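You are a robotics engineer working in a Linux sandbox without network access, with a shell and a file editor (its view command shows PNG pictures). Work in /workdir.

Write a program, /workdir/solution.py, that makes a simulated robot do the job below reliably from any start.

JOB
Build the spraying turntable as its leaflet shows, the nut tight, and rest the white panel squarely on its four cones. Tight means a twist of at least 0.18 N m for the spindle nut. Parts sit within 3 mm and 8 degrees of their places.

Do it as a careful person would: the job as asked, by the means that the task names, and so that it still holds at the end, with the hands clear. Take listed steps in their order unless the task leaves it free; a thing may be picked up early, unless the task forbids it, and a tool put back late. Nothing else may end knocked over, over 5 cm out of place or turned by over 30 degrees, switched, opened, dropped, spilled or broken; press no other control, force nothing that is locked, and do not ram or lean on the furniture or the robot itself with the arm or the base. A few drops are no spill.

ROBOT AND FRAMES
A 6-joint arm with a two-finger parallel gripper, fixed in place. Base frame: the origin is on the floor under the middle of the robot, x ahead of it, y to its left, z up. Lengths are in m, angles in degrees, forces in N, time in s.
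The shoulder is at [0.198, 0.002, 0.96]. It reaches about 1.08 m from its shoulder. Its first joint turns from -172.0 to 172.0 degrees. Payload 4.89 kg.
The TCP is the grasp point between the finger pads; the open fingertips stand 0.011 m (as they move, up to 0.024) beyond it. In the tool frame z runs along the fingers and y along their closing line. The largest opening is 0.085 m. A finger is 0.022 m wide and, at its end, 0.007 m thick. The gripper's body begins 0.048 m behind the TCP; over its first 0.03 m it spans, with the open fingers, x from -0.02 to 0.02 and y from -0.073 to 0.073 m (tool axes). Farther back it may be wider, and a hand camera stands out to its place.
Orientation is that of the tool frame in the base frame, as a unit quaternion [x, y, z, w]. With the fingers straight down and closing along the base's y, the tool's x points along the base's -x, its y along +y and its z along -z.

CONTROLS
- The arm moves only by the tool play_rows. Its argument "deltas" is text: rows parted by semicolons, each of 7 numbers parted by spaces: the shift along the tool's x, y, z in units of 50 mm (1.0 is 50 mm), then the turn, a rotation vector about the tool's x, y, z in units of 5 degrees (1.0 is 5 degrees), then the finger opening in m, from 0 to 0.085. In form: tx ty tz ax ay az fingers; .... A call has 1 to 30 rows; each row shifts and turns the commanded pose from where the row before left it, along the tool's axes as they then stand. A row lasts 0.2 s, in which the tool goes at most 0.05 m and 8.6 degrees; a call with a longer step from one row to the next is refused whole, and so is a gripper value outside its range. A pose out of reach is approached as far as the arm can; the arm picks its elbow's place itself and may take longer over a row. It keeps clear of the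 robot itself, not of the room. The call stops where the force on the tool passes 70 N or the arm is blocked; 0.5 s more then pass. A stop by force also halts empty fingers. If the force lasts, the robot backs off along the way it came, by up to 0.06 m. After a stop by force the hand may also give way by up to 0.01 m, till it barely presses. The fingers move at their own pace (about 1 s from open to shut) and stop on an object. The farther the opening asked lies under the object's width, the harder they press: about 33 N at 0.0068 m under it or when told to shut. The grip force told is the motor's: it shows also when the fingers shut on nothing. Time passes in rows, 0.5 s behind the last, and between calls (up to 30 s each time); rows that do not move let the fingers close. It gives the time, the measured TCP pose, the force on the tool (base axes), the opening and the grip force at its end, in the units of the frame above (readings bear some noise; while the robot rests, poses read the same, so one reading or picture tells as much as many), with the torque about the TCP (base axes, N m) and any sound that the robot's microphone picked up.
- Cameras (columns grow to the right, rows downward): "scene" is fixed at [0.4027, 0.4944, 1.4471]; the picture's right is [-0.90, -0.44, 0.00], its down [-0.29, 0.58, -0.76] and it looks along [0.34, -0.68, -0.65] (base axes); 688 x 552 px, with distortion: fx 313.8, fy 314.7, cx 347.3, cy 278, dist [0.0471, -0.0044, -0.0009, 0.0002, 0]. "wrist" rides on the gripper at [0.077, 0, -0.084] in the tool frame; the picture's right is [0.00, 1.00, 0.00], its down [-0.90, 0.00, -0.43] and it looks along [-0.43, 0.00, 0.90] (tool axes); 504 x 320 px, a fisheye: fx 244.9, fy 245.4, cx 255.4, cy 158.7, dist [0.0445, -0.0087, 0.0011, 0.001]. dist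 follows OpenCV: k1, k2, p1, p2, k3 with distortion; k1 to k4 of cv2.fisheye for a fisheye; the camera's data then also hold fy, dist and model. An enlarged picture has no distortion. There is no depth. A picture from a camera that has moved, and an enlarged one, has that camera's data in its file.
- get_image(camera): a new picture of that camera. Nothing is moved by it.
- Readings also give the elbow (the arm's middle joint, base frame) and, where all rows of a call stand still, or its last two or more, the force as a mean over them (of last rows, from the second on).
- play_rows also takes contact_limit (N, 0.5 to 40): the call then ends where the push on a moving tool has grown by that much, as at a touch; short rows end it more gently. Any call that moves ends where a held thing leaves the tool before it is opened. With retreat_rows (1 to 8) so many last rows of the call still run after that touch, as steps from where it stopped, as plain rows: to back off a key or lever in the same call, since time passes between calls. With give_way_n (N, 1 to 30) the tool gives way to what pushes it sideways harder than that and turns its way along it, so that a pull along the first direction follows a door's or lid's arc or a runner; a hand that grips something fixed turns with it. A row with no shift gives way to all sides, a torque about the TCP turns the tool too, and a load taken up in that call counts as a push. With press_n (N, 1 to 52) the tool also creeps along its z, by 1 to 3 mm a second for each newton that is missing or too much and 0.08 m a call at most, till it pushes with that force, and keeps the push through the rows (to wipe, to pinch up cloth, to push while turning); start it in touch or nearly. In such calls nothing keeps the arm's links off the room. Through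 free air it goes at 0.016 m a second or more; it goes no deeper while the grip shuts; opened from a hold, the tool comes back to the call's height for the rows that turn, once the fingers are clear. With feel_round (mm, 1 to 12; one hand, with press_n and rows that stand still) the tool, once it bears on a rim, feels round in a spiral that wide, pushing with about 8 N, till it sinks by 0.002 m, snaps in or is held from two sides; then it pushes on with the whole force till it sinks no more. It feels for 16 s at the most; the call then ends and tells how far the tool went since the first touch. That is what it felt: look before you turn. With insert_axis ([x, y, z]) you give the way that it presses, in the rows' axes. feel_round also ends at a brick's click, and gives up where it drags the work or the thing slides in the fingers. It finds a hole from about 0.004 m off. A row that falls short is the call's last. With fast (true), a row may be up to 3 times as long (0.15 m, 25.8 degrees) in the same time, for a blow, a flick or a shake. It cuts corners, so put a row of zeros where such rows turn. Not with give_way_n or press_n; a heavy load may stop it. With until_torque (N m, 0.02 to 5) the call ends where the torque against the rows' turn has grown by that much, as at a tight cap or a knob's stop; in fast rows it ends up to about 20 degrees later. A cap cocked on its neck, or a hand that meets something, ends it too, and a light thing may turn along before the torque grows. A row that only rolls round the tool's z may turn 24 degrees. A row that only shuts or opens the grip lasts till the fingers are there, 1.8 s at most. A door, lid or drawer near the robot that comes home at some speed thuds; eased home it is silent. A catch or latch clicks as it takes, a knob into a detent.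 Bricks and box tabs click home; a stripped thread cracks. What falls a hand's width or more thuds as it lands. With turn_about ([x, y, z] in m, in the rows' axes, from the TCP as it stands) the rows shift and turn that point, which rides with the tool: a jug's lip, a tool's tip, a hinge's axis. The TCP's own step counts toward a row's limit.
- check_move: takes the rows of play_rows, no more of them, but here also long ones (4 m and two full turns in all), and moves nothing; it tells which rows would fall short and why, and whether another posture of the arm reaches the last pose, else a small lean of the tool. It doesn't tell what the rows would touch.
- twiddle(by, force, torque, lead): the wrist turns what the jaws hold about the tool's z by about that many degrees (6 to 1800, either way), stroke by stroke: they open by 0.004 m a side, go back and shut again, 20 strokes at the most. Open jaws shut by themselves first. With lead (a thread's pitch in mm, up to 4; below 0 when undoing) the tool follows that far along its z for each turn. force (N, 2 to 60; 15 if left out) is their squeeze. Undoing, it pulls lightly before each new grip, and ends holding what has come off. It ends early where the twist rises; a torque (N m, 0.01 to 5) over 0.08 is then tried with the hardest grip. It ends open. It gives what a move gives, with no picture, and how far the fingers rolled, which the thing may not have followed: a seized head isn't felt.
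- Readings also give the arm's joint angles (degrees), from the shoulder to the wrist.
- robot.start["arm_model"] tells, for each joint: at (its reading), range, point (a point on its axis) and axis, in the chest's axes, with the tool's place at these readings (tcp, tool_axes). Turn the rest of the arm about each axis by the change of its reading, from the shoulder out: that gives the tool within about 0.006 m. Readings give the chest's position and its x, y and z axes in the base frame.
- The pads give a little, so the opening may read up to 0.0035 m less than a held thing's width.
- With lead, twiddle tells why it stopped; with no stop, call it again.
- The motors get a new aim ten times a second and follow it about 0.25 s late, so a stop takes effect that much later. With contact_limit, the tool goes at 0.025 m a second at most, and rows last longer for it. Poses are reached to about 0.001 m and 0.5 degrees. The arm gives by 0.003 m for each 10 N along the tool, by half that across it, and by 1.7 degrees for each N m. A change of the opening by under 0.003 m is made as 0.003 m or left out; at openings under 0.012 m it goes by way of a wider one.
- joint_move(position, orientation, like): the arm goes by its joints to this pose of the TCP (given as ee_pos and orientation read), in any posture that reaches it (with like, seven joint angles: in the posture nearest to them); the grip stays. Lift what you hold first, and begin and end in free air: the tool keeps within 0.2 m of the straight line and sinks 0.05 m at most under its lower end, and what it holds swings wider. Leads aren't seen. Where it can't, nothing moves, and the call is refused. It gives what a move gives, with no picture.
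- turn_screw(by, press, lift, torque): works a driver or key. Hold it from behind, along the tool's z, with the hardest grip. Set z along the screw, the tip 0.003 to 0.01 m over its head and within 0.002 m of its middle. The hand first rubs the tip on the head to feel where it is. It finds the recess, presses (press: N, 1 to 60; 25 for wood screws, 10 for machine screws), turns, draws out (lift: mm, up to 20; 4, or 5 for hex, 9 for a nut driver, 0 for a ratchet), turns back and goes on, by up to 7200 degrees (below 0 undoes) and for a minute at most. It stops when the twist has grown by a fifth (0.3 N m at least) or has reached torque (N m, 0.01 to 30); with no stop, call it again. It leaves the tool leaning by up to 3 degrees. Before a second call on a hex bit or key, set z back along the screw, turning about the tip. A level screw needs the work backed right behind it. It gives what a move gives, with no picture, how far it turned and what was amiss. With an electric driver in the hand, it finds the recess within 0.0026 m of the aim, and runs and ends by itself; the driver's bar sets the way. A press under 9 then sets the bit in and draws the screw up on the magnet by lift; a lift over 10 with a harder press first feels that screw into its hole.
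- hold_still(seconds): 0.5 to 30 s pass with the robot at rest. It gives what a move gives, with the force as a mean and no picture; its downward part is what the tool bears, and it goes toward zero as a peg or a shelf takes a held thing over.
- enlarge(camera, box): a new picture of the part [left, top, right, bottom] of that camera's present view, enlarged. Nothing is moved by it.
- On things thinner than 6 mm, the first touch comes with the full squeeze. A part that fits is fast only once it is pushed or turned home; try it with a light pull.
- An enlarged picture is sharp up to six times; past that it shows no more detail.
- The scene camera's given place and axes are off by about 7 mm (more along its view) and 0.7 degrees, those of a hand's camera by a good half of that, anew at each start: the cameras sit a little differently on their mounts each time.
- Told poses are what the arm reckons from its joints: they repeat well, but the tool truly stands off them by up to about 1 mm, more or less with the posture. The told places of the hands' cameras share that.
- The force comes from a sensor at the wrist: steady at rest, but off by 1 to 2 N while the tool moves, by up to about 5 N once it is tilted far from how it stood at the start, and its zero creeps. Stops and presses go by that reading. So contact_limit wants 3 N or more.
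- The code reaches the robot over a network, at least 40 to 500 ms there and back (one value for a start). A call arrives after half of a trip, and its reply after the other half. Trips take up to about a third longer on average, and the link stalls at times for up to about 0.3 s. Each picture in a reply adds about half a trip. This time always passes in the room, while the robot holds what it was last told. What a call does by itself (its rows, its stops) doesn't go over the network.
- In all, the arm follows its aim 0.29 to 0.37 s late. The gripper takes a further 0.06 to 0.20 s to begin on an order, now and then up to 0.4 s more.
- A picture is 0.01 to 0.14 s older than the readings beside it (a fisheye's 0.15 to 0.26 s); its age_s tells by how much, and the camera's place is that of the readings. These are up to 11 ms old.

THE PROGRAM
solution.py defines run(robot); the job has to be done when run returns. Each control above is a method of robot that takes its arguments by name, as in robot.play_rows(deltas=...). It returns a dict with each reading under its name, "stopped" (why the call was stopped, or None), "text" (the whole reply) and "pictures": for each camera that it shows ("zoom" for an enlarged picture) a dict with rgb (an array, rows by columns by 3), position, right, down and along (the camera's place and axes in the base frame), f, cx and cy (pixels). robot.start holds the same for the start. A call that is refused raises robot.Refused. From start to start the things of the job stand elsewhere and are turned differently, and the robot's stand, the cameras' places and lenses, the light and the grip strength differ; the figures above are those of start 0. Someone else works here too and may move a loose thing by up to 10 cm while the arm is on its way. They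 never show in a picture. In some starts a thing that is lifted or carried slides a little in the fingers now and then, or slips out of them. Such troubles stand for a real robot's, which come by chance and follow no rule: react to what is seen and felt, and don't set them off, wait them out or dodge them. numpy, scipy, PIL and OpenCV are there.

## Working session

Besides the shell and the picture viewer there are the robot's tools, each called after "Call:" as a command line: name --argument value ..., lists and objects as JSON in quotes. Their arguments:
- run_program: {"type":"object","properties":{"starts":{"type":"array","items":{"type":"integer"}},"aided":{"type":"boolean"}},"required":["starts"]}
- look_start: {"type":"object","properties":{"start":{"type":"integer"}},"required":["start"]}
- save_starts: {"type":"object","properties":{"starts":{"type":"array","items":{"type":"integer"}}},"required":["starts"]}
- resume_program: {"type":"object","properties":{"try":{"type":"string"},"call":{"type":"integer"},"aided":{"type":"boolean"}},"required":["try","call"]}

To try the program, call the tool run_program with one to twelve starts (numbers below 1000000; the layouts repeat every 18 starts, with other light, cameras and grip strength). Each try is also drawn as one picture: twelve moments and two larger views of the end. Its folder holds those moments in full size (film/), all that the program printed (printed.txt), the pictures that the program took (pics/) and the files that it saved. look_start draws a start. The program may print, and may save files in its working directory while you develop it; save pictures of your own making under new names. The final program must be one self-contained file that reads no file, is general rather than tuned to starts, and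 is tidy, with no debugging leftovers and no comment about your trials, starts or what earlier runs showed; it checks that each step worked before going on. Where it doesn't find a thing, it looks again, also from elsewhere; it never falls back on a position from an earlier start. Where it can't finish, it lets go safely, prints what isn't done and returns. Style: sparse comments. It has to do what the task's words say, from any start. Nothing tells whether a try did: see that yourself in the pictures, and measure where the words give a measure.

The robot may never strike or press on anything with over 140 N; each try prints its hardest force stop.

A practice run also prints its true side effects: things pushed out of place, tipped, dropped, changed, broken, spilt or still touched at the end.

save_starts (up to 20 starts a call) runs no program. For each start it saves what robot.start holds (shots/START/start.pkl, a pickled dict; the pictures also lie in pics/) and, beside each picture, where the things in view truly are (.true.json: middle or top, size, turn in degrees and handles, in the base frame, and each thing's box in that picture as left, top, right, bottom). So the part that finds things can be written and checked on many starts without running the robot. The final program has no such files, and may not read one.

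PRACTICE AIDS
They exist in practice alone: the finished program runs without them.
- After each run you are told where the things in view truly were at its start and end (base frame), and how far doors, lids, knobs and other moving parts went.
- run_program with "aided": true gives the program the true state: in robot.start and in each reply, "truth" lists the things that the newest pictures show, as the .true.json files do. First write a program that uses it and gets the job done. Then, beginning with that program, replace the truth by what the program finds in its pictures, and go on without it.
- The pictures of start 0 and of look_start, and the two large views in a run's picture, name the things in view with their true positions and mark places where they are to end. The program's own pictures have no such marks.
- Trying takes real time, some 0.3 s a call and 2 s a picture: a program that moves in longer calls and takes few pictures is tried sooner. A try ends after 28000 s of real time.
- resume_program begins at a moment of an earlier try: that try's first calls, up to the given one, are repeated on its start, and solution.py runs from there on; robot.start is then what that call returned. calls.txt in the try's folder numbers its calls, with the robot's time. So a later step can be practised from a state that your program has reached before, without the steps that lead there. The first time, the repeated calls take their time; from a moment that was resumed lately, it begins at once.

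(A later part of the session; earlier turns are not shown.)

```bash
cd /workdir; ls; ls runs; wc -l src/*; cat mk.sh nt.sh; for s in 10 16 9 8 15 12; do echo "== $s"; sh nt.sh 011_start$s; done
```

```text
__pycache__
meas.py
meas2.py
meas3.py
meas4.py
mk.sh
mont.py
nt.sh
o.png
off.py
p.pkl
p2.pkl
pics
runs
shots
solution.py
src
src_old
start0
t1.py
t2.py
t3.py
t4.py
t5.py
t6.py
t7.py
x_hand.py
002_start15
003_start15
004_start15
005_start16
006_start16
007_start2
008_start2
009_start2
010_start16
010_start3
011_start10
011_start12
011_start15
011_start16
011_start8
011_start9
  196 src/a_geom.py
  241 src/b_vision.py
  146 src/c_parts.py
  156 src/d_arm.py
  554 src/e_job.py
   53 src/z_dev.py
 1346 total
cd /workdir; cat src/[a-e]_*.py src/z_dev.py $1 > solution.py; python3 -m py_compile solution.py; date
# usage: nt.sh run_dir  -> only the unusual lines of the notes
grep -v " check .*every row is in reach\|^ *[0-9][0-9.]* \(measure\|gripped\|hold \|near\|down\|sits\|held  \|platter\|examine #\)" /workdir/runs/$1/notes.txt | cut -c1-${2:-200}
== 10
  39.8 BASE [611.9 -98.0 747.4 | 0.0 0.0 0.1] [-3.0 1.4 3.4 | -0.3 -0.2 0.1] Palette(board=array([4.961261 , 4.76896  , 4.3576813], dtype=float32), base=array([4.1287527, 4.4332976, 4.578173 ], dtype=
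  60.7 survey 
    caster [599.4 -305.4 747.3 | 0.0 0.0 0.0] 0.91 
    caster [598.0 -207.8 747.2 | 0.0 0.0 0.0] 0.90 
    caster [580.3 -254.4 747.4 | 0.0 0.0 0.0] 0.89 
    caster [550.6 -435.4 747.0 | 0.0 0.0 0.0] 0.89 
    caster [482.0 -133.0 747.3 | 0.0 0.0 0.0] 0.81 
    bush [442.9 -44.1 747.7 | 0.0 0.0 0.0] 0.89 
    platter [642.0 151.4 747.0 | 0.0 0.0 90.2] 0.84 
    nut [592.9 27.2 747.5 | 0.0 0.0 0.0] 0.86 
    cone [489.6 -421.5 747.4 | 0.0 0.0 0.0] 0.94 
    cone [444.6 -398.6 747.3 | 0.0 0.0 0.0] 0.88 
    cone [465.1 -179.1 747.5 | 0.0 0.0 0.0] 0.87 
    cone [498.3 -258.2 747.1 | 0.0 0.0 0.0] 0.78 
    panel [695.7 -367.3 748.1 | 0.0 0.0 88.4] 0.97 
  60.7 hints 69 
    collar [436.0 42.7 744.8 | -57.8 0.0 170.5] 0.92 
    collar [385.1 -134.4 751.8 | 67.8 68.0 -70.0] 0.82 
    collar [385.3 60.1 751.4 | 53.3 54.1 -77.1] 0.72 
    collar [452.0 313.1 760.5 | -55.4 55.2 77.3] 0.62 
    collar [761.4 -9.3 760.8 | -44.7 81.5 44.9] 0.58 
    collar [628.2 -100.9 776.9 | -71.6 67.7 71.7] 0.57 
 105.9 examine 
    collar [435.9 43.8 746.6 | 58.0 0.0 -170.3] 0.83 #1 v24
 134.1 SLID 1.4 [-1.7 -0.2 1.0 | -0.2 -1.1 -0.0] 0.8322 0.022 #6 v29
 164.2 STOPPED ['stopped in row 4: the held thing left the tool; the commanded pose is now the measured one'] 0.0104 
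 165.8 LOST [] [482.9 -132.0 896.8 | -46.0 173.8 0.0] 
 165.8 SETBACK the caster slipped out 
 188.3 survey 
    caster [599.6 -305.4 747.2 | 0.0 0.0 0.0] 0.91 
    caster [580.6 -254.5 747.3 | 0.0 0.0 0.0] 0.90 
    caster [550.9 -435.3 747.1 | 0.0 0.0 0.0] 0.87 
    caster [486.8 -138.1 747.4 | 0.0 0.0 0.0] 0.80 
    bush [442.6 -44.0 747.6 | 0.0 0.0 0.0] 0.89 
    platter [642.2 151.4 747.2 | 0.0 0.0 90.3] 0.84 
    nut [592.6 27.3 747.7 | 0.0 0.0 0.0] 0.89 
    cone [489.9 -421.6 747.4 | 0.0 0.0 0.0] 0.92 
    cone [464.9 -178.9 747.4 | 0.0 0.0 0.0] 0.90 
    cone [444.9 -398.6 747.3 | 0.0 0.0 0.0] 0.88 
    cone [498.6 -258.2 747.0 | 0.0 0.0 0.0] 0.77 
    panel [695.9 -367.4 748.0 | 0.0 0.0 88.4] 0.96 
 188.3 hints 64 
    collar [437.1 46.2 755.3 | 58.2 0.0 -170.3] 0.90 
    collar [384.8 -134.6 751.9 | 68.0 67.9 -70.2] 0.83 
    collar [385.6 59.8 751.4 | 53.2 54.2 -76.9] 0.71 
    collar [384.9 -496.3 750.9 | 48.6 52.6 -75.2] 0.68 
    collar [452.1 313.1 760.0 | -55.4 55.2 77.4] 0.68 
    collar [452.2 -509.2 760.6 | 56.3 55.8 -77.2] 0.64 
 231.9 examine 
    collar [435.8 43.8 747.3 | 57.9 0.1 -170.2] 0.87 #11 v49
 259.0 SLID 2.5 [-0.6 -0.3 -0.8 | -0.0 7.0 0.0] 0.2978 0.022 #16 v54
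 268.1 pressed {} (0.14 -0.08 6.46) [0.6, -1.0, 3.4] 
 268.1 SLID 2.8 [-1.3 -0.4 0.4 | -0.1 7.5 0.0] 0.3381 0.022 #17 v55
 283.7 pressed {'feel_round': 3} (-1.04 1.41 3.07) [-0.4, -0.3, -0.4] 
 341.9 SETBACK the caster was missed 
 364.9 survey 
    caster [550.8 -435.4 747.2 | 0.0 0.0 0.0] 0.88 
    caster [620.9 -226.4 747.1 | 0.0 0.0 0.0] 0.82 
    bush [442.6 -43.9 747.7 | 0.0 0.0 0.0] 0.89 
    platter [642.1 151.3 746.9 | 0.0 0.0 90.0] 0.84 
    nut [592.5 27.4 747.7 | 0.0 0.0 0.0] 0.88 
    cone [489.9 -421.5 747.4 | 0.0 0.0 0.0] 0.93 
    cone [464.8 -179.0 747.4 | 0.0 0.0 0.0] 0.91 
    cone [444.8 -398.6 747.3 | 0.0 0.0 0.0] 0.87 
    cone [498.6 -258.1 747.0 | 0.0 0.0 0.0] 0.78 
    panel [696.3 -367.3 747.9 | 0.0 0.0 88.4] 0.95 
 364.9 hints 57 
    collar [437.1 46.3 755.4 | 58.1 0.1 -170.3] 0.90 
    collar [384.7 -134.2 751.9 | 65.8 66.1 -71.2] 0.88 
    collar [384.6 -321.3 751.8 | -64.6 65.2 71.6] 0.75 
    collar [385.5 59.7 751.2 | 53.3 54.1 -77.1] 0.72 
    collar [452.3 313.0 760.4 | -55.3 55.1 77.3] 0.62 
    collar [628.0 -100.9 777.4 | -71.8 67.6 71.8] 0.61 
 408.4 examine 
    collar [436.0 43.7 746.3 | 57.7 0.0 -170.4] 0.76 #26 v79
 432.6 STOPPED ['stopped in row 4: the held thing left the tool; the commanded pose is now the measured one'] 0.0108 
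 434.2 LOST [] [621.1 -226.7 897.7 | -0.4 180.0 -0.2] 
 434.2 SETBACK the caster slipped out 
 455.8 survey 
    caster [550.7 -435.4 747.1 | 0.0 0.0 0.0] 0.85 
    caster [620.6 -221.0 747.2 | 0.0 0.0 0.0] 0.84 
    bush [442.7 -43.9 747.6 | 0.0 0.0 0.0] 0.89 
    platter [641.9 151.5 747.0 | 0.0 0.0 90.2] 0.83 
    nut [592.7 27.3 747.7 | 0.0 0.0 0.0] 0.88 
    cone [489.7 -421.6 747.4 | 0.0 0.0 0.0] 0.93 
    cone [464.9 -179.1 747.4 | 0.0 0.0 0.0] 0.89 
    cone [444.7 -398.6 747.4 | 0.0 0.0 0.0] 0.87 
    cone [498.4 -258.3 747.1 | 0.0 0.0 0.0] 0.78 
    panel [695.9 -367.4 748.0 | 0.0 0.0 88.5] 0.96 
 455.8 hints 57 
    collar [436.1 42.9 744.8 | 57.7 0.1 -170.4] 0.92 
    collar [384.9 -134.0 752.0 | 68.0 67.7 -70.4] 0.82 
    collar [384.5 -320.7 751.8 | -64.5 65.2 71.5] 0.75 
    collar [385.4 60.5 751.4 | 53.4 54.0 -77.3] 0.69 
    collar [452.1 313.2 760.4 | -55.3 55.1 77.4] 0.64 
    collar [452.0 -509.4 760.3 | 56.4 55.8 -77.3] 0.62 
 499.4 examine 
    collar [435.8 43.9 747.3 | 57.9 0.2 -170.1] 0.88 #31 v99
 605.9 pressed {} (-0.11 -0.69 60.53) [-0.4, 0.1, 0.0] 
 655.2 pressed {} (0.36 0.58 0.30) [-0.1, -0.9, 2.5] 
 659.0 check would fall short: row 3, 4 (row 3: the arm would meet the robot's body; short by 0.027 m and 4.0 degrees; another posture of the arm reaches the last pose) 
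 659.0 check would fall short: row 3, 4 (row 3: the arm would meet the robot's body; short by 0.028 m and 5.0 degrees; another posture of the arm reaches the last pose) 
 659.0 check would fall short: row 3, 4 (row 3: the arm would meet the robot's body; short by 0.027 m and 4.0 degrees; another posture of the arm reaches the last pose) 
 659.0 check would fall short: row 3, 4 (row 3: the arm would meet the robot's body; short by 0.026 m and 4.0 degrees; another posture of the arm reaches the last pose) 
 659.0 check would fall short: row 3, 4 (row 3: the arm would meet the robot's body; short by 0.026 m and 5.0 degrees; another posture of the arm reaches the last pose) 
 665.5 check would fall short: row 2, 3 (row 2: the arm would meet the robot's body; short by 0.003 m and 8.0 degrees; another posture of the arm reaches the last pose) 
 665.5 check would fall short: row 2, 3 (row 2: the arm would meet the robot's body; short by 0.003 m and 8.0 degrees; another posture of the arm reaches the last pose) 
 665.5 check would fall short: row 2, 3 (row 2: the arm would meet the robot's body; short by 0.002 m and 8.0 degrees; another posture of the arm reaches the last pose) 
 665.5 check would fall short: row 3, 4 (row 3: the arm would meet the robot's body; short by 0.003 m and 9.0 degrees; another posture of the arm reaches the last pose) 
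 665.5 check would fall short: row 3, 4 (row 3: the arm would meet the robot's body; short by 0.003 m and 8.0 degrees; another posture of the arm reaches the last pose) 
 686.9 touch ["stopped in row 1: the force on the tool changed by as much as was asked; the commanded pose now lies on the row's line, as far along as the tool got"] [480.5 52.9 774.1 | -0.2 -141.9 -0
 686.9 set down 38.14 [467.0 51.6 752.0 | 0.1 -1.2 -180.0] 
 749.3 SLID 1.0 [0.3 -0.9 0.1 | -0.0 -0.5 -0.0] 0.8242 0.03 #65 v133
 831.9 twiddle (-0.54 1.21 -4.04) ['fingers rolled: 1080.0', 'strokes: 7'] None 
 894.9 twiddle (0.06 0.41 -7.24) ['fingers rolled: 890.0', 'strokes: 6'] None 
 929.6 twiddle (-0.64 1.31 -8.14) ['fingers rolled: 181.0', 'strokes: 4', 'stopped: the twist at the wrist rose to the torque asked for'] the twist at the wrist rose to the torque asked for 
1124.2 SLID 1.0 [0.3 -0.4 -0.3 | -0.0 0.0 -0.1] 0.8768 0.056 #96 v164
== 16
  37.4 BASE [711.5 -47.2 748.4 | 0.0 0.0 -0.1] [-2.4 -1.5 8.9 | 0.1 0.1 0.3] Palette(board=array([5.3095016, 5.085097 , 4.681488 ], dtype=float32), base=array([4.516064 , 4.6938396, 4.7469244], dtype=
  57.6 survey 
    caster [707.4 -161.7 748.3 | 0.0 0.0 0.0] 0.87 
    caster [588.3 -175.4 748.4 | 0.0 0.0 0.0] 0.87 
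    caster [558.5 -96.2 748.6 | 0.0 0.0 0.0] 0.85 
    caster [563.0 -410.4 748.3 | 0.0 0.0 0.0] 0.67 
    bush [591.7 -19.4 749.1 | 0.0 0.0 0.0] 0.79 
    platter [741.5 202.5 747.5 | 0.0 0.0 89.9] 0.79 
    collar [611.5 169.0 748.9 | 0.0 0.0 0.0] 0.65 
    nut [562.2 78.2 748.3 | 0.0 0.0 0.0] 0.81 
    cone [590.5 -223.1 748.2 | 0.0 0.0 0.0] 0.83 
    cone [641.2 -392.8 748.2 | 0.0 0.0 0.0] 0.80 
    cone [548.3 -312.3 748.4 | 0.0 0.0 0.0] 0.72 
    cone [714.5 -322.7 748.0 | 0.0 0.0 0.0] 0.67 
    panel [812.6 -277.7 748.9 | 0.0 0.0 92.9] 0.75 
  57.6 hints 59 
    caster [532.5 -201.9 748.4 | -126.5 2.0 126.2] 0.71 
    caster [497.1 -431.2 747.2 | -116.2 0.6 136.9] 0.45 
    caster [548.9 351.9 759.3 | -54.3 54.9 77.0] 0.38 
    caster [536.9 -456.5 760.3 | -0.0 93.3 0.0] 0.37 
    caster [881.9 -531.8 761.5 | 51.3 134.9 -17.2] 0.35 
    caster [744.8 -32.8 775.4 | 80.1 62.5 -79.1] 0.31 
 101.2 examine 
    caster [532.6 -202.6 750.0 | -125.9 2.0 126.8] 0.67 #1 v24
 211.3 pressed {} (0.29 -0.23 -0.42) [-2.2, 0.3, 2.7] 
 234.4 check would fall short: row 5, 6 (row 5: joint 3 at its end (1 is at the shoulder); short by 0.016 m and 6.0 degrees; no clear posture reaches the last pose from here; it does with the tool tur
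 244.9 touch ["stopped in row 1: the force on the tool changed by as much as was asked; the commanded pose now lies on the row's line, as far along as the tool got"] [584.2 -147.1 773.0 | 0.4 -124.3 -
 244.9 set down 55.78 [566.7 -147.1 748.4 | 0.1 0.2 -179.8] 
 270.7 SLID 1.5 [0.0 -0.4 1.8 | -0.0 0.4 0.0] 0.7804 0.0216 #24 v47
 323.2 SETBACK the bush is no longer there 
 345.1 survey 
    bush [624.3 30.2 749.0 | 0.0 0.0 0.0] 0.79 
    platter [741.5 202.3 747.4 | 0.0 0.0 89.9] 0.79 
    collar [611.4 168.8 749.0 | 0.0 0.0 0.0] 0.69 
    nut [562.1 77.9 748.1 | 0.0 0.0 0.0] 0.80 
    cone [641.4 -393.0 748.1 | 0.0 0.0 0.0] 0.83 
    cone [590.6 -223.5 748.2 | 0.0 0.0 0.0] 0.82 
    cone [548.4 -312.6 748.4 | 0.0 0.0 0.0] 0.74 
    cone [714.7 -322.9 747.9 | 0.0 0.0 0.0] 0.68 
    panel [812.7 -277.9 749.2 | 0.0 0.0 93.0] 0.75 
 410.6 SLID 5.7 [0.3 -0.0 6.5 | -0.3 -0.1 -1.4] 0.8534 0.0359 #41 v79
 420.9 pressed {} (0.55 -0.13 0.54) [-0.6, 0.1, 2.2] 
 563.9 twiddle (1.02 0.23 -3.15) ['fingers rolled: 1070.0', 'strokes: 7'] None 
 627.9 twiddle (1.02 0.03 -5.35) ['fingers rolled: 900.0', 'strokes: 6'] None 
 662.0 twiddle (1.42 -0.17 -5.35) ['fingers rolled: 203.0', 'strokes: 4', 'stopped: the twist at the wrist rose to the torque asked for'] the twist at the wrist rose to the torque asked for 
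 849.7 examine 
    panel [806.5 -277.2 748.3 | 0.0 0.0 92.7] 0.91 #80 v118
 881.9 SLID 2.3 [0.5 1.2 0.9 | -0.1 -1.3 -0.4] 0.7833 0.0559 #84 v122
== 9
  50.2 BASE [611.3 -146.5 748.3 | 0.0 0.0 0.0] [-0.5 3.5 -1.6 | -0.1 0.2 -0.7] Palette(board=array([5.1718054, 5.0243654, 4.7403564], dtype=float32), base=array([4.3702645, 4.680839 , 4.8899164], dtyp
  79.6 survey 
    caster [496.1 -463.8 748.2 | 0.0 0.0 0.0] 0.89 
    caster [628.1 -340.6 748.3 | 0.0 0.0 0.0] 0.87 
    caster [539.9 -26.4 748.1 | 0.0 0.0 0.0] 0.87 
    caster [588.1 -399.7 748.2 | 0.0 0.0 0.0] 0.85 
    caster [557.9 -330.9 748.5 | 0.0 0.0 0.0] 0.83 
    bush [443.6 -200.7 748.6 | 0.0 0.0 0.0] 0.90 
    platter [649.7 156.3 747.9 | 0.0 0.0 45.2] 0.64 
    collar [599.2 -2.8 748.7 | 0.0 0.0 0.0] 0.80 
    cone [452.6 -250.8 748.4 | 0.0 0.0 0.0] 0.89 
    cone [485.6 -112.6 748.1 | 0.0 0.0 0.0] 0.85 
    cone [477.0 -365.7 748.1 | 0.0 0.0 0.0] 0.79 
    cone [710.0 -333.2 747.6 | 0.0 0.0 0.0] 0.61 
    panel [718.3 -441.0 748.7 | 0.0 0.0 110.7] 0.73 
  79.6 hints 58 
    nut [433.4 4.5 744.5 | 70.4 0.1 -165.6] 0.88 
 129.5 examine 
    nut [433.7 4.8 745.9 | 70.3 0.3 -165.2] 0.89 #1 v24
 307.2 SLID 1.5 [0.3 0.3 1.6 | 0.1 0.7 -0.0] 0.7913 0.0216 #21 v44
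 412.5 pressed {} (0.03 -0.57 41.95) [-0.7, 0.7, -0.1] 
 456.4 SLID 2.7 [0.4 -0.3 0.2 | -0.3 -0.3 1.4] 0.7432 0.0344 #36 v59
 520.0 check would fall short: row 3, 4 (row 3: the arm would meet the robot's body; short by 0.053 m and 10.0 degrees; no clear posture reaches the last pose from here; it does with the tool turned b
 520.0 check would fall short: row 3, 4 (row 3: the arm would meet the robot's body; short by 0.053 m and 10.0 degrees; no clear posture reaches the last pose from here; it does with the tool turned b
 520.0 check would fall short: row 3, 4 (row 3: the arm would meet the robot's body; short by 0.055 m and 10.0 degrees; no clear posture reaches the last pose from here; it does with the tool turned b
 529.9 check would fall short: row 2, 3 (row 2: the arm would meet the robot's body; short by 0.005 m and 18.0 degrees; no clear posture reaches the last pose from here; it does with the tool turned b
 529.9 check would fall short: row 2, 3 (row 2: the arm would meet the robot's body; short by 0.005 m and 18.0 degrees; no clear posture reaches the last pose from here; it does with the tool turned b
 529.9 check would fall short: row 2, 3 (row 2: the arm would meet the robot's body; short by 0.006 m and 18.0 degrees; no clear posture reaches the last pose from here; it does with the tool turned b
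 560.3 touch ["stopped in row 1: the force on the tool changed by as much as was asked; the commanded pose now lies on the row's line, as far along as the tool got"] [478.7 3.4 774.1 | 0.1 -140.7 -0.1
 560.3 set down 39.22 [466.4 3.2 749.3 | 0.1 0.6 179.9] 
 684.6 twiddle (0.40 0.38 -2.25) ['fingers rolled: 1080.0', 'strokes: 7'] None 
 748.7 twiddle (0.70 0.58 -5.55) ['fingers rolled: 900.0', 'strokes: 6'] None 
 783.9 twiddle (0.50 0.38 -5.75) ['fingers rolled: 181.0', 'strokes: 4', 'stopped: the twist at the wrist rose to the torque asked for'] the twist at the wrist rose to the torque asked for 
 828.7 SLID 1.1 [-0.6 0.5 -0.5 | 0.1 0.2 -0.0] 0.8875 0.0216 #56 v79
 941.1 SLID 1.3 [-0.1 -1.0 0.5 | -0.1 0.5 0.0] 0.8708 0.0216 #68 v91
1054.7 SLID 2.8 [0.6 1.2 1.7 | -0.1 -1.0 -0.2] 0.7756 0.056 #80 v103
== 8
  36.2 BASE [711.1 -247.3 748.5 | 0.0 0.0 0.0] [0.3 -4.6 -2.3 | 0.6 -0.3 0.3] Palette(board=array([4.805664 , 4.6322737, 4.276329 ], dtype=float32), base=array([3.8876934, 4.270228 , 4.536804 ], dtype
  55.8 survey 
    caster [628.2 -428.4 748.7 | 0.0 0.0 0.0] 0.84 
    caster [577.3 -333.3 748.5 | 0.0 0.0 0.0] 0.83 
    caster [741.0 -601.2 748.6 | 0.0 0.0 0.0] 0.83 
    caster [638.1 -603.2 748.6 | 0.0 0.0 0.0] 0.79 
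    caster [806.9 -611.2 748.5 | 0.0 0.0 0.0] 0.70 
    bush [584.2 -168.2 749.2 | 0.0 0.0 0.0] 0.84 
    platter [603.0 96.6 748.2 | 0.0 0.0 8.9] 0.79 
    collar [776.9 -133.2 749.0 | 0.0 0.0 0.0] 0.85 
    nut [618.1 -95.2 748.9 | 0.0 0.0 0.0] 0.72 
    cone [586.2 -249.2 748.6 | 0.0 0.0 0.0] 0.92 
    cone [679.3 -542.3 748.5 | 0.0 0.0 0.0] 0.87 
    cone [674.3 -415.5 748.5 | 0.0 0.0 0.0] 0.84 
    cone [709.4 -366.5 748.2 | 0.0 0.0 0.0] 0.60 
    panel [804.8 -477.5 750.4 | 0.0 0.0 92.8] 0.95 
 150.5 touch ["stopped in row 1: the force on the tool changed by as much as was asked; the commanded pose now lies on the row's line, as far along as the tool got"] [589.1 -546.5 781.5 | 0.2 171.7 -0
 150.5 set down -8.196 [591.3 -547.3 748.6 | -0.0 -0.1 -0.0] 
 244.8 touch ["stopped in row 1: the force on the tool changed by as much as was asked; the commanded pose now lies on the row's line, as far along as the tool got"] [659.5 -620.7 779.8 | -0.3 160.4 -
 244.8 set down -19.6 [666.1 -621.8 748.4 | -0.3 0.0 15.1] 
 310.1 pressed {} (-0.31 -0.08 0.15) [-1.4, -0.5, 3.4] 
 339.5 SLID 2.1 [0.1 1.1 0.3 | -0.1 -0.1 0.2] 0.7837 0.036 #40 v63
 382.0 pressed {} (0.24 -0.01 8.10) [-1.4, 0.1, 2.7] 
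 382.0 SLID 1.2 [-0.2 -1.1 0.1 | -0.0 0.0 0.0] 0.8021 0.028 #46 v69
 393.4 pressed {'feel_round': 3} (0.63 -0.16 3.05) [-1.5, 0.2, -0.6] 
 501.7 twiddle (1.18 0.26 -4.80) ['fingers rolled: 1080.0', 'strokes: 7'] None 
 566.0 twiddle (1.68 0.26 -7.20) ['fingers rolled: 900.0', 'strokes: 6'] None 
 600.2 twiddle (1.18 0.26 -7.30) ['fingers rolled: 181.0', 'strokes: 4', 'stopped: the twist at the wrist rose to the torque asked for'] the twist at the wrist rose to the torque asked for 
 633.7 SLID 1.4 [0.1 -1.1 0.8 | -0.1 0.9 0.0] 0.8117 0.0215 #58 v81
== 15
  39.5 BASE [762.9 -198.2 749.6 | 0.0 0.0 0.0] [-0.4 0.5 4.7 | 0.1 -0.2 -0.1] Palette(board=array([4.826263 , 4.6742516, 4.3622046], dtype=float32), base=array([3.994523 , 4.338716 , 4.5684004], dtype
  60.7 survey 
    caster [633.7 -321.5 750.0 | 0.0 0.0 0.0] 0.81 
    caster [688.7 -555.9 750.0 | 0.0 0.0 0.0] 0.80 
    caster [596.7 -276.1 749.8 | 0.0 0.0 0.0] 0.79 
    caster [691.5 -438.1 749.8 | 0.0 0.0 0.0] 0.67 
    caster [816.3 -318.1 749.7 | 0.0 0.0 0.0] 0.66 
    bush [841.1 -50.4 750.3 | 0.0 0.0 0.0] 0.72 
    platter [752.2 133.6 748.1 | 0.0 0.0 84.3] 0.71 
    collar [598.8 -63.9 750.5 | 0.0 0.0 0.0] 0.66 
    nut [736.9 -78.4 749.1 | 0.0 0.0 0.0] 0.76 
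    cone [611.7 -495.1 749.6 | 0.0 0.0 0.0] 0.88 
    cone [758.2 -482.1 749.4 | 0.0 0.0 0.0] 0.82 
    cone [590.7 -446.1 749.6 | 0.0 0.0 0.0] 0.77 
    cone [824.5 -546.2 749.0 | 0.0 0.0 0.0] 0.56 
    panel [856.3 -428.2 751.6 | 0.0 0.0 93.1] 0.94 
 155.7 STOPPED ['heard: thud', 'stopped in row 4: the held thing left the tool; the commanded pose is now the measured one'] 0.0109 
 157.3 LOST [] [596.8 -276.9 899.5 | -0.0 -180.0 0.7] 
 157.3 SETBACK the caster slipped out 
 180.2 survey 
    caster [688.4 -556.0 750.1 | 0.0 0.0 0.0] 0.80 
    caster [596.4 -279.2 749.8 | 0.0 0.0 0.0] 0.77 
    caster [691.5 -438.2 749.8 | 0.0 0.0 0.0] 0.63 
    bush [841.4 -50.4 750.5 | 0.0 0.0 0.0] 0.73 
    platter [752.2 133.7 748.3 | 0.0 0.0 84.3] 0.71 
    collar [598.8 -64.6 750.3 | 0.0 0.0 0.0] 0.68 
    nut [736.8 -78.1 749.1 | 0.0 0.0 0.0] 0.74 
    cone [758.3 -482.1 749.4 | 0.0 0.0 0.0] 0.87 
    cone [611.5 -495.2 749.6 | 0.0 0.0 0.0] 0.85 
    cone [590.5 -446.1 749.6 | 0.0 0.0 0.0] 0.81 
    cone [824.5 -546.4 748.9 | 0.0 0.0 0.0] 0.56 
    panel [856.3 -428.5 751.6 | 0.0 0.0 93.2] 0.92 
 365.8 pressed {} (-0.16 0.33 27.90) [-0.4, -0.5, 2.9] 
 365.8 SLID 1.1 [0.2 -0.1 0.3 | 0.3 -0.5 0.0] 0.8059 0.036 #38 v76
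 384.9 pressed {'feel_round': 3} (1.32 1.15 1.98) [0.1, -0.3, -1.5] 
 453.4 SLID 1.0 [1.1 -0.9 -0.2 | -0.0 -0.4 -0.0] 0.8384 0.029 #48 v86
 538.5 twiddle (-0.79 1.08 -1.65) ['fingers rolled: 1080.0', 'strokes: 7'] None 
 601.5 twiddle (-0.69 0.98 -4.25) ['fingers rolled: 900.0', 'strokes: 6'] None 
 635.8 twiddle (-1.19 1.08 -4.25) ['fingers rolled: 182.0', 'strokes: 4', 'stopped: the twist at the wrist rose to the torque asked for'] the twist at the wrist rose to the torque asked for 
 679.9 pressed {} (-0.74 -0.11 9.91) [-0.5, 0.3, 3.3] 
 693.2 pressed {'feel_round': 3} (1.10 1.37 2.01) [-0.3, 0.1, -0.1] 
 819.5 set down -16.23 [768.2 -522.9 749.2 | 0.2 -0.2 59.8] 
 903.4 SLID 2.6 [0.6 -0.9 -0.0 | 0.0 0.3 -0.2] 0.7995 0.056 #84 v122
== 12
  40.9 BASE [762.4 -197.9 748.6 | 0.0 0.0 0.1] [-1.4 1.4 -1.0 | -0.2 -0.2 -0.0] Palette(board=array([5.2421703, 5.0177584, 4.6704535], dtype=float32), base=array([4.439058, 4.66401 , 4.790057], dtype=
  63.9 survey 
    caster [669.5 -311.9 748.3 | 0.0 0.0 0.0] 0.93 
    caster [617.0 -119.1 748.2 | 0.0 0.0 0.0] 0.92 
    caster [715.5 -76.0 748.3 | 0.0 0.0 0.0] 0.91 
    caster [781.1 -354.1 748.3 | 0.0 0.0 0.0] 0.90 
    caster [823.4 -321.6 748.4 | 0.0 0.0 0.0] 0.83 
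    bush [721.5 -317.9 748.6 | 0.0 0.0 0.0] 0.85 
    platter [788.7 142.8 749.3 | 0.0 0.0 160.9] 0.87 
    collar [809.7 -70.8 748.8 | 0.0 0.0 0.0] 0.84 
    nut [590.8 -53.2 748.7 | 0.0 0.0 0.0] 0.88 
    cone [637.8 -551.3 748.6 | 0.0 0.0 0.0] 0.89 
    cone [618.2 -195.0 748.6 | 0.0 0.0 0.0] 0.85 
    cone [611.4 -303.1 748.7 | 0.0 0.0 0.0] 0.84 
    cone [692.9 -543.2 748.5 | 0.0 0.0 0.0] 0.83 
    panel [867.3 -471.8 748.6 | 0.0 0.0 103.8] 0.96 
 140.4 pressed {} (-0.16 -0.17 -0.49) [0.1, 0.1, 0.4] 
 312.5 SETBACK the platter was missed 
 335.4 survey 
    platter [750.7 109.0 748.7 | 0.0 0.0 161.0] 0.87 
    collar [809.4 -70.7 748.7 | 0.0 0.0 0.0] 0.83 
    nut [591.3 -53.2 748.4 | 0.0 0.0 0.0] 0.88 
    cone [618.4 -194.9 748.6 | 0.0 0.0 0.0] 0.88 
    cone [637.7 -551.3 748.6 | 0.0 0.0 0.0] 0.86 
    cone [611.5 -303.0 748.8 | 0.0 0.0 0.0] 0.86 
    cone [692.8 -543.2 748.5 | 0.0 0.0 0.0] 0.82 
    panel [867.3 -471.7 748.8 | 0.0 0.0 103.8] 0.94 
 369.1 SLID 1.6 [-1.0 0.9 -0.0 | -0.2 0.1 -0.0] 0.7545 0.036 #36 v74
 379.7 pressed {} (1.16 -0.11 27.88) [-0.6, -0.2, 0.9] 
 400.9 pressed {'feel_round': 3} (-0.76 1.16 2.69) [-0.1, -0.8, -2.4] 
 418.2 examine 
    platter [761.9 -196.6 790.2 | 0.0 0.0 90.7] 0.79 #39 v77
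 570.3 twiddle (-0.11 1.39 -3.40) ['fingers rolled: 1080.0', 'strokes: 7'] None 
 634.9 twiddle (-0.41 0.99 -6.20) ['fingers rolled: 900.0', 'strokes: 6'] None 
 669.6 twiddle (-0.41 1.29 -6.20) ['fingers rolled: 181.0', 'strokes: 4', 'stopped: the twist at the wrist rose to the torque asked for'] the twist at the wrist rose to the torque asked for 
 703.6 SLID 1.0 [-1.1 0.1 0.0 | 0.1 0.1 0.0] 0.9329 0.0216 #56 v94
```

```bash
cd /workdir; cat src/a_geom.py src/b_vision.py
```

```text
"""Builds the spraying turntable and rests the panel on its cones.

Parts are found and measured by fitting their known edges to the hand camera's pictures.
"""
import functools
import itertools
from collections import namedtuple

import cv2
import numpy as np
from scipy.spatial.transform import Rotation

MM = 0.001
DEG = np.pi / 180
UP = np.array([0.0, 0.0, 1.0])
inv = np.linalg.inv
norm = np.linalg.norm


class Setback(Exception):
    """A part was missed or lost; the job goes on after a new look round."""


class Trouble(Exception):
    """A step that cannot be finished."""


# Geometry

def frame(pos=(0, 0, 0), turn=(0, 0, 0)):
    pose = np.eye(4)
    pose[:3, :3] = Rotation.from_rotvec(turn).as_matrix()
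    pose[:3, 3] = pos
    return pose


def apply(pose, points):
    return np.asarray(points) @ pose[:3, :3].T + pose[:3, 3]


def shifted(pose, by):
    return frame(by) @ pose


def upright(pos, yaw=0.0):
    return frame(pos, (0, 0, yaw))


def hand(pos, yaw=0.0, lean=0.0):
    """Fingers down; a lean above 0 raises the camera's side."""
    return upright(pos, yaw) @ frame(turn=(0, np.pi + lean, 0))


def wrap(angle, period=2 * np.pi):
    return (angle + period / 2) % period - period / 2


def heading(pose):
    return np.arctan2(-pose[0, 1], pose[1, 1])


def tilt(pose):
    return np.arccos(np.clip(pose[2, 2], -1, 1))


def tipped(pos, way, angle):
    return upright(pos, way) @ frame(turn=(0, angle, 0))


def apart(a, b):
    return norm(a[:2, 3] - b[:2, 3])


def circle(angles):
    return np.stack([np.cos(angles), np.sin(angles), np.zeros_like(angles)], -1)


def grid(half_x, half_y, step):
    xs, ys = (np.arange(-round(h / step), round(h / step) + 1) * step for h in (half_x, half_y))
    return np.array([(x, y, 0.0) for x in xs for y in ys])


def fingertip(gap):
    """How far the fingertips stand beyond the TCP."""
    return np.sqrt(0.05715 ** 2 - (gap / 2 - 0.0055) ** 2) - 0.0329


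def sightlines(points, eye):
    rays = eye - points
    rays /= norm(rays, axis=1, keepdims=True)
    return points[:, None] + rays[:, None] * np.geomspace(0.7 * MM, 0.11, 36)[:, None]


class Turned:
    """Round bodies (x, y, [(radius, height), ...]) and their sharp rims (x, y, radius, height), in mm."""

    def __init__(self, bodies, rims):
        self.bodies = [(np.array([x, y, 0]) * MM, np.array(line) * MM) for x, y, line in bodies]
        self.radius = max(line[:, 0].max() for _, line in self.bodies)
        self.height = max(line[:, 1].max() for _, line in self.bodies)
        self.step = np.clip(self.radius / 14, 0.9 * MM, 2.5 * MM)
        points, tangents = [], []
        for x, y, radius, height in np.array(rims) * MM:
            count = int(np.clip(2 * np.pi * radius / self.step, 24, 90))
            angles = np.linspace(0, 2 * np.pi, count, endpoint=False)
            points.append(circle(angles) * radius + (x, y, height))
            tangents.append(circle(angles + np.pi / 2))
        self.points, self.tangents = np.vstack(points), np.vstack(tangents)
        self.skin = np.vstack([centre + circle(np.linspace(0, 2 * np.pi, 8 + int(radius / MM))) * radius + UP * height
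                               for centre, line in self.bodies for a, b in zip(line, line[1:])
                               for radius, height in np.linspace(a, b, 2 + int(norm(b - a) / (8 * MM)))])

    def holds(self, points):
        inside = np.zeros(points.shape[:-1], bool)
        for centre, line in self.bodies:
            radius = np.interp(points[..., 2], line[:, 1], line[:, 0], left=0, right=0)
            inside |= np.hypot(points[..., 0] - centre[0], points[..., 1] - centre[1]) < radius - 0.05 * MM
        return inside

    def edges(self, eye):
        points, tangents = [self.points], [self.tangents]
        for centre, line in self.bodies:
            way = eye - centre
            for (r0, z0), (r1, z1) in zip(line, line[1:]):
                count = round(np.hypot(r1 - r0, z1 - z0) / self.step * norm(way[:2]) / norm(way))
                if z1 - z0 < 0.3 * MM or not count:
                    continue
                slope = (r0 + (r1 - r0) * (way[2] - z0) / (z1 - z0)) / norm(way[:2])
                if abs(slope) < 0.95:
                    share = (np.arange(count) + 0.5) / count
                    for out in circle(np.arctan2(way[1], way[0]) + np.array([-1, 1]) * np.arccos(slope)):
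                        along = out * (r1 - r0) + UP * (z1 - z0)
                        points.append(centre + out * r0 + UP * z0 + share[:, None] * along)
                        tangents.append(np.tile(along / norm(along), (len(share), 1)))
        return np.vstack(points), np.vstack(tangents)


class Slab:
    """A block with eased edges, of which only the outline shows; sizes in mm."""

    def __init__(self, length, width, height, eased):
        self.half = np.array([length, width, height]) * MM / 2
        self.radius, self.height = norm(self.half[:2]), height * MM
        self.core = self.half - eased * MM
        self.eased = eased * MM
        self.skin = np.vstack([grid(*self.half[:2], 4 * MM) + UP * level for level in (0, self.height)])

    def holds(self, points):
        return np.all(np.abs(points - UP * self.half[2]) < self.core, axis=-1)

    def edges(self, eye):
        eye = eye - UP * self.half[2]
        points, tangents = [], []
        for axis, *signs in itertools.product(range(3), (-1, 1), (-1, 1)):
            along, across = np.eye(3)[axis], [k for k in range(3) if k != axis]
            corner = np.zeros(3)
            corner[across] = signs * self.core[across]
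            out = np.cross(along, eye - corner)
            out *= np.sign(out @ np.sign(corner)) / norm(out)
            if np.all(out[across] * signs >= 0):
                steps = np.linspace(-0.92, 0.92, int(self.core[axis] / (1.5 * MM)))[:, None]
                points.append(corner + out * self.eased + steps * along * self.core[axis])
                tangents.append(np.tile(along, (len(steps), 1)))
        return np.vstack(points) + UP * self.half[2], np.vstack(tangents)


def lathed(line, rims):
    return Turned([(0, 0, line)], [(0, 0, *rim) for rim in rims])


def platter(cones=(False,) * 4):
    """The platter, with a cone on each peg so marked."""
    posts = [(x, y, [(11, 8), (11, 30.5), (2, 58.5)] if cone else [(4, 8), (4, 15), (2.9, 18.5)])
             for (x, y), cone in zip(PEGS, cones)]
    return Turned([(0, 0, [(90, 0), (90, 8), (18.2, 8.01), (18.2, 25)])] + posts,
                  [(0, 0, 90, 0), (0, 0, 90, 8), (0, 0, 18.2, 25), (0, 0, 9.3, 25)]
                  + [(x, y, *line[end]) for x, y, line in posts for end in (0, -1)])


SOCKETS = circle(np.arange(5) * 72 * DEG)[:, :2] * 60
PEGS = np.array([(60, 20), (-60, 20), (60, -20), (-60, -20)])
BASE = Turned([(0, 0, [(85, 0), (85, 13), (82, 16)]), (0, 0, [(4, 16), (4, 90), (3, 92)])]
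              + [(x, y, [(15.5, 16), (15.5, 23)]) for x, y in SOCKETS],
              [(0, 0, 85, 13), (0, 0, 82, 16), (0, 0, 3, 92)]
              + [(x, y, radius, 23) for x, y in SOCKETS for radius in (11.2, 15.5)])
SHAPES = {
    'caster': lathed([(10, 0), (11, 1), (11, 18.4), (8.5, 21), (6.4, 21.1), (5.4, 22.7), (4, 23.8), (2.2, 24.65),
                      (0.1, 25)], [(10, 0), (11, 18.4), (8.5, 21), (6.5, 21)]),
    'bush': lathed([(17, 0), (17, 4), (9, 4.01), (9, 52)], [(17, 0), (17, 4), (9, 52), (4.45, 52)]),
    'platter': platter(),
    'collar': lathed([(14, 0), (14, 8)], [(14, 0), (14, 8), (4.45, 8)]),
    'nut': lathed([(9, 0), (9, 4.99), (15, 5), (15, 14)], [(9, 0), (15, 5), (15, 14), (4.3, 14)]),
    'cone': lathed([(11, 0), (11, 22), (2, 50)], [(11, 0), (2, 50)]),
    'panel': Slab(160, 56, 15, 2),
}
FLAT = ('platter', 'panel')


# Seeing

class View:
    """A picture of the hand camera. `mount` is the shared correction of the camera's told place."""

    def __init__(self, picture, mount, tool, gap):
        self.lens = {key: picture.get(key) for key in ('f', 'fy', 'cx', 'cy', 'dist')}
        self.told = np.eye(4)
        self.told[:3, :3] = Rotation.from_matrix(
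            np.column_stack([picture[key] for key in ('right', 'down', 'along')])).as_matrix()
        self.told[:3, 3] = picture['position']
        self.mount, self.tool, self.gap = mount, tool, gap
        self.rgb = picture['rgb']
        self.size = np.array(self.rgb.shape[1::-1])
        self.tones = cv2.GaussianBlur(np.log(self.rgb.astype(np.float32) + 10), (0, 0), 0.8)
        self.fields = {}

    @property
    def camera(self):
        return self.told @ self.mount

    @property
    def eye(self):
        return self.camera[:3, 3]

    def pixel(self, points):
        return project(self.lens, self.camera, points)

    def rays(self, pixels):
        lens = self.lens
        flat = (pixels + 0.5 - (lens['cx'], lens['cy'])) / (lens['f'], lens['fy'] or lens['f'])
        if lens['dist'] is not None:
            flat = cv2.fisheye.undistortPoints(flat[None], np.eye(3), np.asarray(lens['dist'], float))[0]
        return np.column_stack([flat, np.ones(len(flat))]) @ self.camera[:3, :3].T

    def grain(self, point):
        """The size of a pixel at that point."""
        return (point - self.eye) @ self.camera[:3, 2] / self.lens['f']

    def shows(self, points, margin=3):
        pixels = self.pixel(points)
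        to_tool = inv(self.tool)
        x, y, z = np.moveaxis(sightlines(apply(to_tool, points), apply(to_tool, self.eye)), -1, 0)
        behind = fingertip(self.gap) + MM - z
        beside = np.abs(y) - self.gap / 2
        fingers = (behind > 0) & (np.abs(x) < 12 * MM + 0.1 * behind) & (beside > 0) & (beside < 10 * MM + behind / 2)
        return np.all((pixels > margin) & (pixels < self.size - margin), axis=1) & ~fingers.any(axis=1)

    def sample(self, image, pixels):
        flat = pixels.reshape(-1, pixels.shape[-2], 2).astype(np.float32)
        values = cv2.remap(image, flat, None, cv2.INTER_LINEAR, borderMode=cv2.BORDER_REPLICATE)
        return values.reshape(*pixels.shape[:-1], -1)

    def edges(self):
        return edge_field(self.tones, 0.02, sharp=True)

    def field(self, blur):
        blur = round(max(blur, 0.5), 1)
        if blur not in self.fields:
            self.fields[blur] = cv2.GaussianBlur(self.edges, (0, 0), blur)
        return self.fields[blur]


def edge_field(tones, faint, sharp=False):
    """Edge strength (0 to 1) times the cosine and sine of twice the edge normal's angle."""
    gx, gy = (cv2.Sobel(tones, cv2.CV_32F, *order) / 8 for order in ((1, 0), (0, 1)))
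    twice = np.arctan2(2 * (gx * gy).sum(2), (gx * gx - gy * gy).sum(2))
    slope = np.sqrt((gx * gx + gy * gy).sum(2))
    if sharp:
        pixels = np.dstack(np.indices(slope.shape, np.float32)[::-1])
        across = 2.5 * circle(twice / 2)[..., :2]
        beside = [cv2.remap(slope, pixels + way, None, cv2.INTER_LINEAR) for way in (across, -across)]
        slope = np.maximum(slope - np.mean(beside, axis=0), 0)
    return circle(twice)[..., :2] * (slope ** 2 / (slope ** 2 + faint ** 2))[..., None]


def project(lens, camera, points):
    local = (np.asarray(points) - camera[:3, 3]) @ camera[:3, :3]
    if lens['dist'] is None:
        flat = local[..., :2] / np.maximum(local[..., 2:], 1e-3)
    else:
        off = norm(local[..., :2], axis=-1, keepdims=True) + 1e-9
        angle = np.arctan2(off, local[..., 2:])
        flat = local[..., :2] / off * angle * np.polyval([*lens['dist'][::-1], 1], angle ** 2)
    return flat * (lens['f'], lens['fy'] or lens['f']) + (lens['cx'] - 0.5, lens['cy'] - 0.5)


def outline(shape, pose, view, covers=(), whole=False):
    """The shape's edge points that face the camera, and their normals in the picture."""
    eye = apply(inv(pose), view.eye)
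    points, tangents = shape.edges(eye)
    seen = ~shape.holds(sightlines(points, eye)).any(axis=1)
    for cover, place in covers:
        to_cover = inv(place)
        seen &= ~cover.holds(sightlines(apply(to_cover @ pose, points), apply(to_cover, view.eye))).any(axis=1)
    if not whole:
        seen &= view.shows(apply(pose, points))
    points, tangents = points[seen], tangents[seen]
    along = view.pixel(apply(pose, points + tangents * 1e-4)) - view.pixel(apply(pose, points))
    return points, along[:, ::-1] * (1, -1) / (norm(along, axis=1, keepdims=True) + 1e-12)


def rate(shape, pose, view, shifts, step, covers=(), most=90):
    """How well the picture's edges follow the shape's, for each shift of its pose."""
    points, normals = outline(shape, pose, view, covers, whole=True)
    if len(points) < 8:
        return np.zeros(len(shifts))
    some = np.linspace(0, len(points) - 1, min(most, len(points))).astype(int)
    nx, ny = normals[some].T
    pixels = view.pixel(apply(pose, points[some]) + shifts[:, None])
    field = view.sample(view.field(0.4 * step / view.grain(pose[:3, 3])), pixels)
    within = np.all((pixels > 1) & (pixels < view.size - 2), axis=-1)
    return (within * (field[..., 0] * (nx * nx - ny * ny) + field[..., 1] * 2 * nx * ny)).mean(axis=1)


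def seek(shape, poses, view, shifts, step, covers=(), count=1, most=90):
    """The likeliest of the poses, each at its best shift."""
    rated = []
    for pose in poses:
        scores = rate(shape, pose, view, shifts, step, covers, most)
        rated.append((scores.max(), shifted(pose, shifts[scores.argmax()])))
    return [pose for _, pose in sorted(rated, key=lambda entry: -entry[0])[:count]]


class Trace:
    """The picture's edges that lie within `reach` of the shape's."""

    def __init__(self, shape, pose, view, reach, covers=()):
        self.view, self.grain = view, view.grain(apply(pose, UP * shape.height / 2))
        self.points, self.normals = outline(shape, pose, view, covers)
        self.pixels = view.pixel(apply(pose, self.points))
        self.weights = np.zeros(len(self.points))
        if not len(self.points):
            return
        span = max(2.0, reach / self.grain)
        steps = np.arange(-round(2 * span) - 2, round(2 * span) + 3) / 2
        lines = self.pixels[:, None] + self.normals[:, None] * steps[:, None]
        aside = (self.normals[:, ::-1] * (1, -1))[:, None]
        tones = np.mean([view.sample(view.tones, lines + aside * k) for k in (-2, -1, 0, 1, 2)], axis=0)
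        slopes = norm(tones[:, 2:] - tones[:, :-2], axis=2)
        before, peak, after = slopes[:, :-2], slopes[:, 1:-1], slopes[:, 2:]
        steps = steps[2:-2]
        peaks = peak * (peak >= before) * (peak >= after)
        best = np.arange(len(peak)), np.argmax(peaks * np.exp(-(steps / span) ** 2), axis=1)
        bend = np.minimum(before[best] - 2 * peak[best] + after[best], -1e-9)
        offsets = steps[best[1]] + np.clip((before[best] - after[best]) / bend / 4, -0.5, 0.5)
        self.pixels = self.pixels + self.normals * offsets[:, None]
        self.weights = peaks[best] ** 2 / (peaks[best] ** 2 + 0.03 ** 2)

    def misses(self, pose):
        return ((self.view.pixel(apply(pose, self.points)) - self.pixels) * self.normals).sum(axis=1) * self.grain

    def match(self, pose):
        """The share of the edges that the picture bears out, with all directions counting alike."""
        if len(self.points) < 10:
            return 0.0
        hits = self.weights * np.exp(-(self.misses(pose) / max(0.25 * MM, self.grain)) ** 2)
        return np.average(hits, weights=1 / ((self.normals @ self.normals.T) ** 4).sum(axis=1))


def solve(misses, weights, values, spread, outlier):
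    """Robust least squares; `spread` says how far each value is expected to stray from zero."""
    free = np.flatnonzero(spread)
    values = values.copy()
    for _ in range(4):
        now = misses(values)
        slopes = np.column_stack([(misses(values + 1e-6 * np.eye(len(values))[k]) - now) / 1e-6 for k in free])
        trust = weights / (1 + (now / outlier) ** 2) / (0.5 * MM) ** 2
        prior = 1 / spread[free] ** 2
        values[free] -= np.linalg.solve(slopes.T @ (slopes * trust[:, None]) + np.diag(prior),
                                        slopes.T @ (trust * now) + prior * values[free])
    return values


def fit(shape, guess, views, shift, turn=(0, 0, 0), reach=2 * MM, covers=(), axes=np.eye(3)):
    """Refines a pose, with the expected errors `shift` (mm) and `turn` (degrees) along `axes`.

    Returns the pose and its match.
    """
    pivot = np.eye(4)
    pivot[:3, :3], pivot[:3, 3] = axes, apply(guess, UP * shape.height / 2)
    rest = inv(pivot) @ guess
    spread = np.r_[np.multiply(shift, MM), np.multiply(turn, DEG)]
    values = np.zeros(6)

    def posed(change):
        return pivot @ frame(change[:3], change[3:]) @ rest

    def misses(change):
        pose = posed(change)
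        return np.concatenate([trace.misses(pose) for trace in traces])

    for span in np.geomspace(reach, 0.4 * MM, 4):
        traces = [Trace(shape, posed(values), view, span, covers) for view in views]
        weights = np.concatenate([trace.weights for trace in traces])
        if len(weights) < 20:
            return guess, 0.0
        values = solve(misses, weights, values, spread, max(span, traces[0].grain) / 3)
    return posed(values), float(np.mean([trace.match(posed(values)) for trace in traces]))


def blue_disc(view):
    """The rough middle of the base's foot, from the bluest round patch and its size, or None."""
    blueness = view.tones[..., 2] - view.tones[..., 0]
    found = []
    for level in np.arange(1.0, -0.3, -0.06):
        mask = cv2.morphologyEx((blueness > level).astype(np.uint8), cv2.MORPH_OPEN, np.ones((3, 3)))
        for patch in cv2.findContours(mask, cv2.RETR_EXTERNAL, cv2.CHAIN_APPROX_NONE)[0]:
            rays = view.rays(patch[:, 0].astype(float))
            if len(patch) < 60 or rays[:, 2].max() > -0.2:
                continue
            rim = (rays[:, :2] / -rays[:, 2:]).astype(np.float32)
            middle, radius = cv2.minEnclosingCircle(rim)
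            drop = BASE.radius / np.sqrt(cv2.contourArea(cv2.convexHull(rim)) / np.pi + 1e-9)
            if cv2.contourArea(rim) > 0.8 * np.pi * radius ** 2 and drop < 0.7:
                found.append(view.eye + drop * np.array([*middle, -1]) - UP * 12 * MM)
    same = [place for place in found if norm(place - found[0]) < 0.05]
    return np.median(same, axis=0) if same else None


def calibrate(sightings, mount):
    """Corrects `mount` from views of the base, each with its own fitted pose; returns the base's pose."""
    traces = [Trace(BASE, pose, view, 0.6 * MM) for view, pose in sightings]
    first, old = sightings[0][1], mount.copy()

    def misses(values):
        mount[:] = old @ frame(values[:3], values[3:6])
        pose = first @ frame(values[6:9], values[9:])
        return np.concatenate([trace.misses(pose) for trace in traces])

    spread = np.r_[np.full(3, 8 * MM), np.full(3, DEG), np.full(3, 20 * MM), np.full(3, 3 * DEG)]
    values = np.zeros(12)
    for outlier in (10 * MM, MM, 0.3 * MM):
        values = solve(misses, np.concatenate([trace.weights for trace in traces]), values, spread, outlier)
    if np.median(np.abs(misses(values))) > 0.5 * MM:
        mount[:] = old
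        return None
    return first @ frame(values[6:9], values[9:])
```

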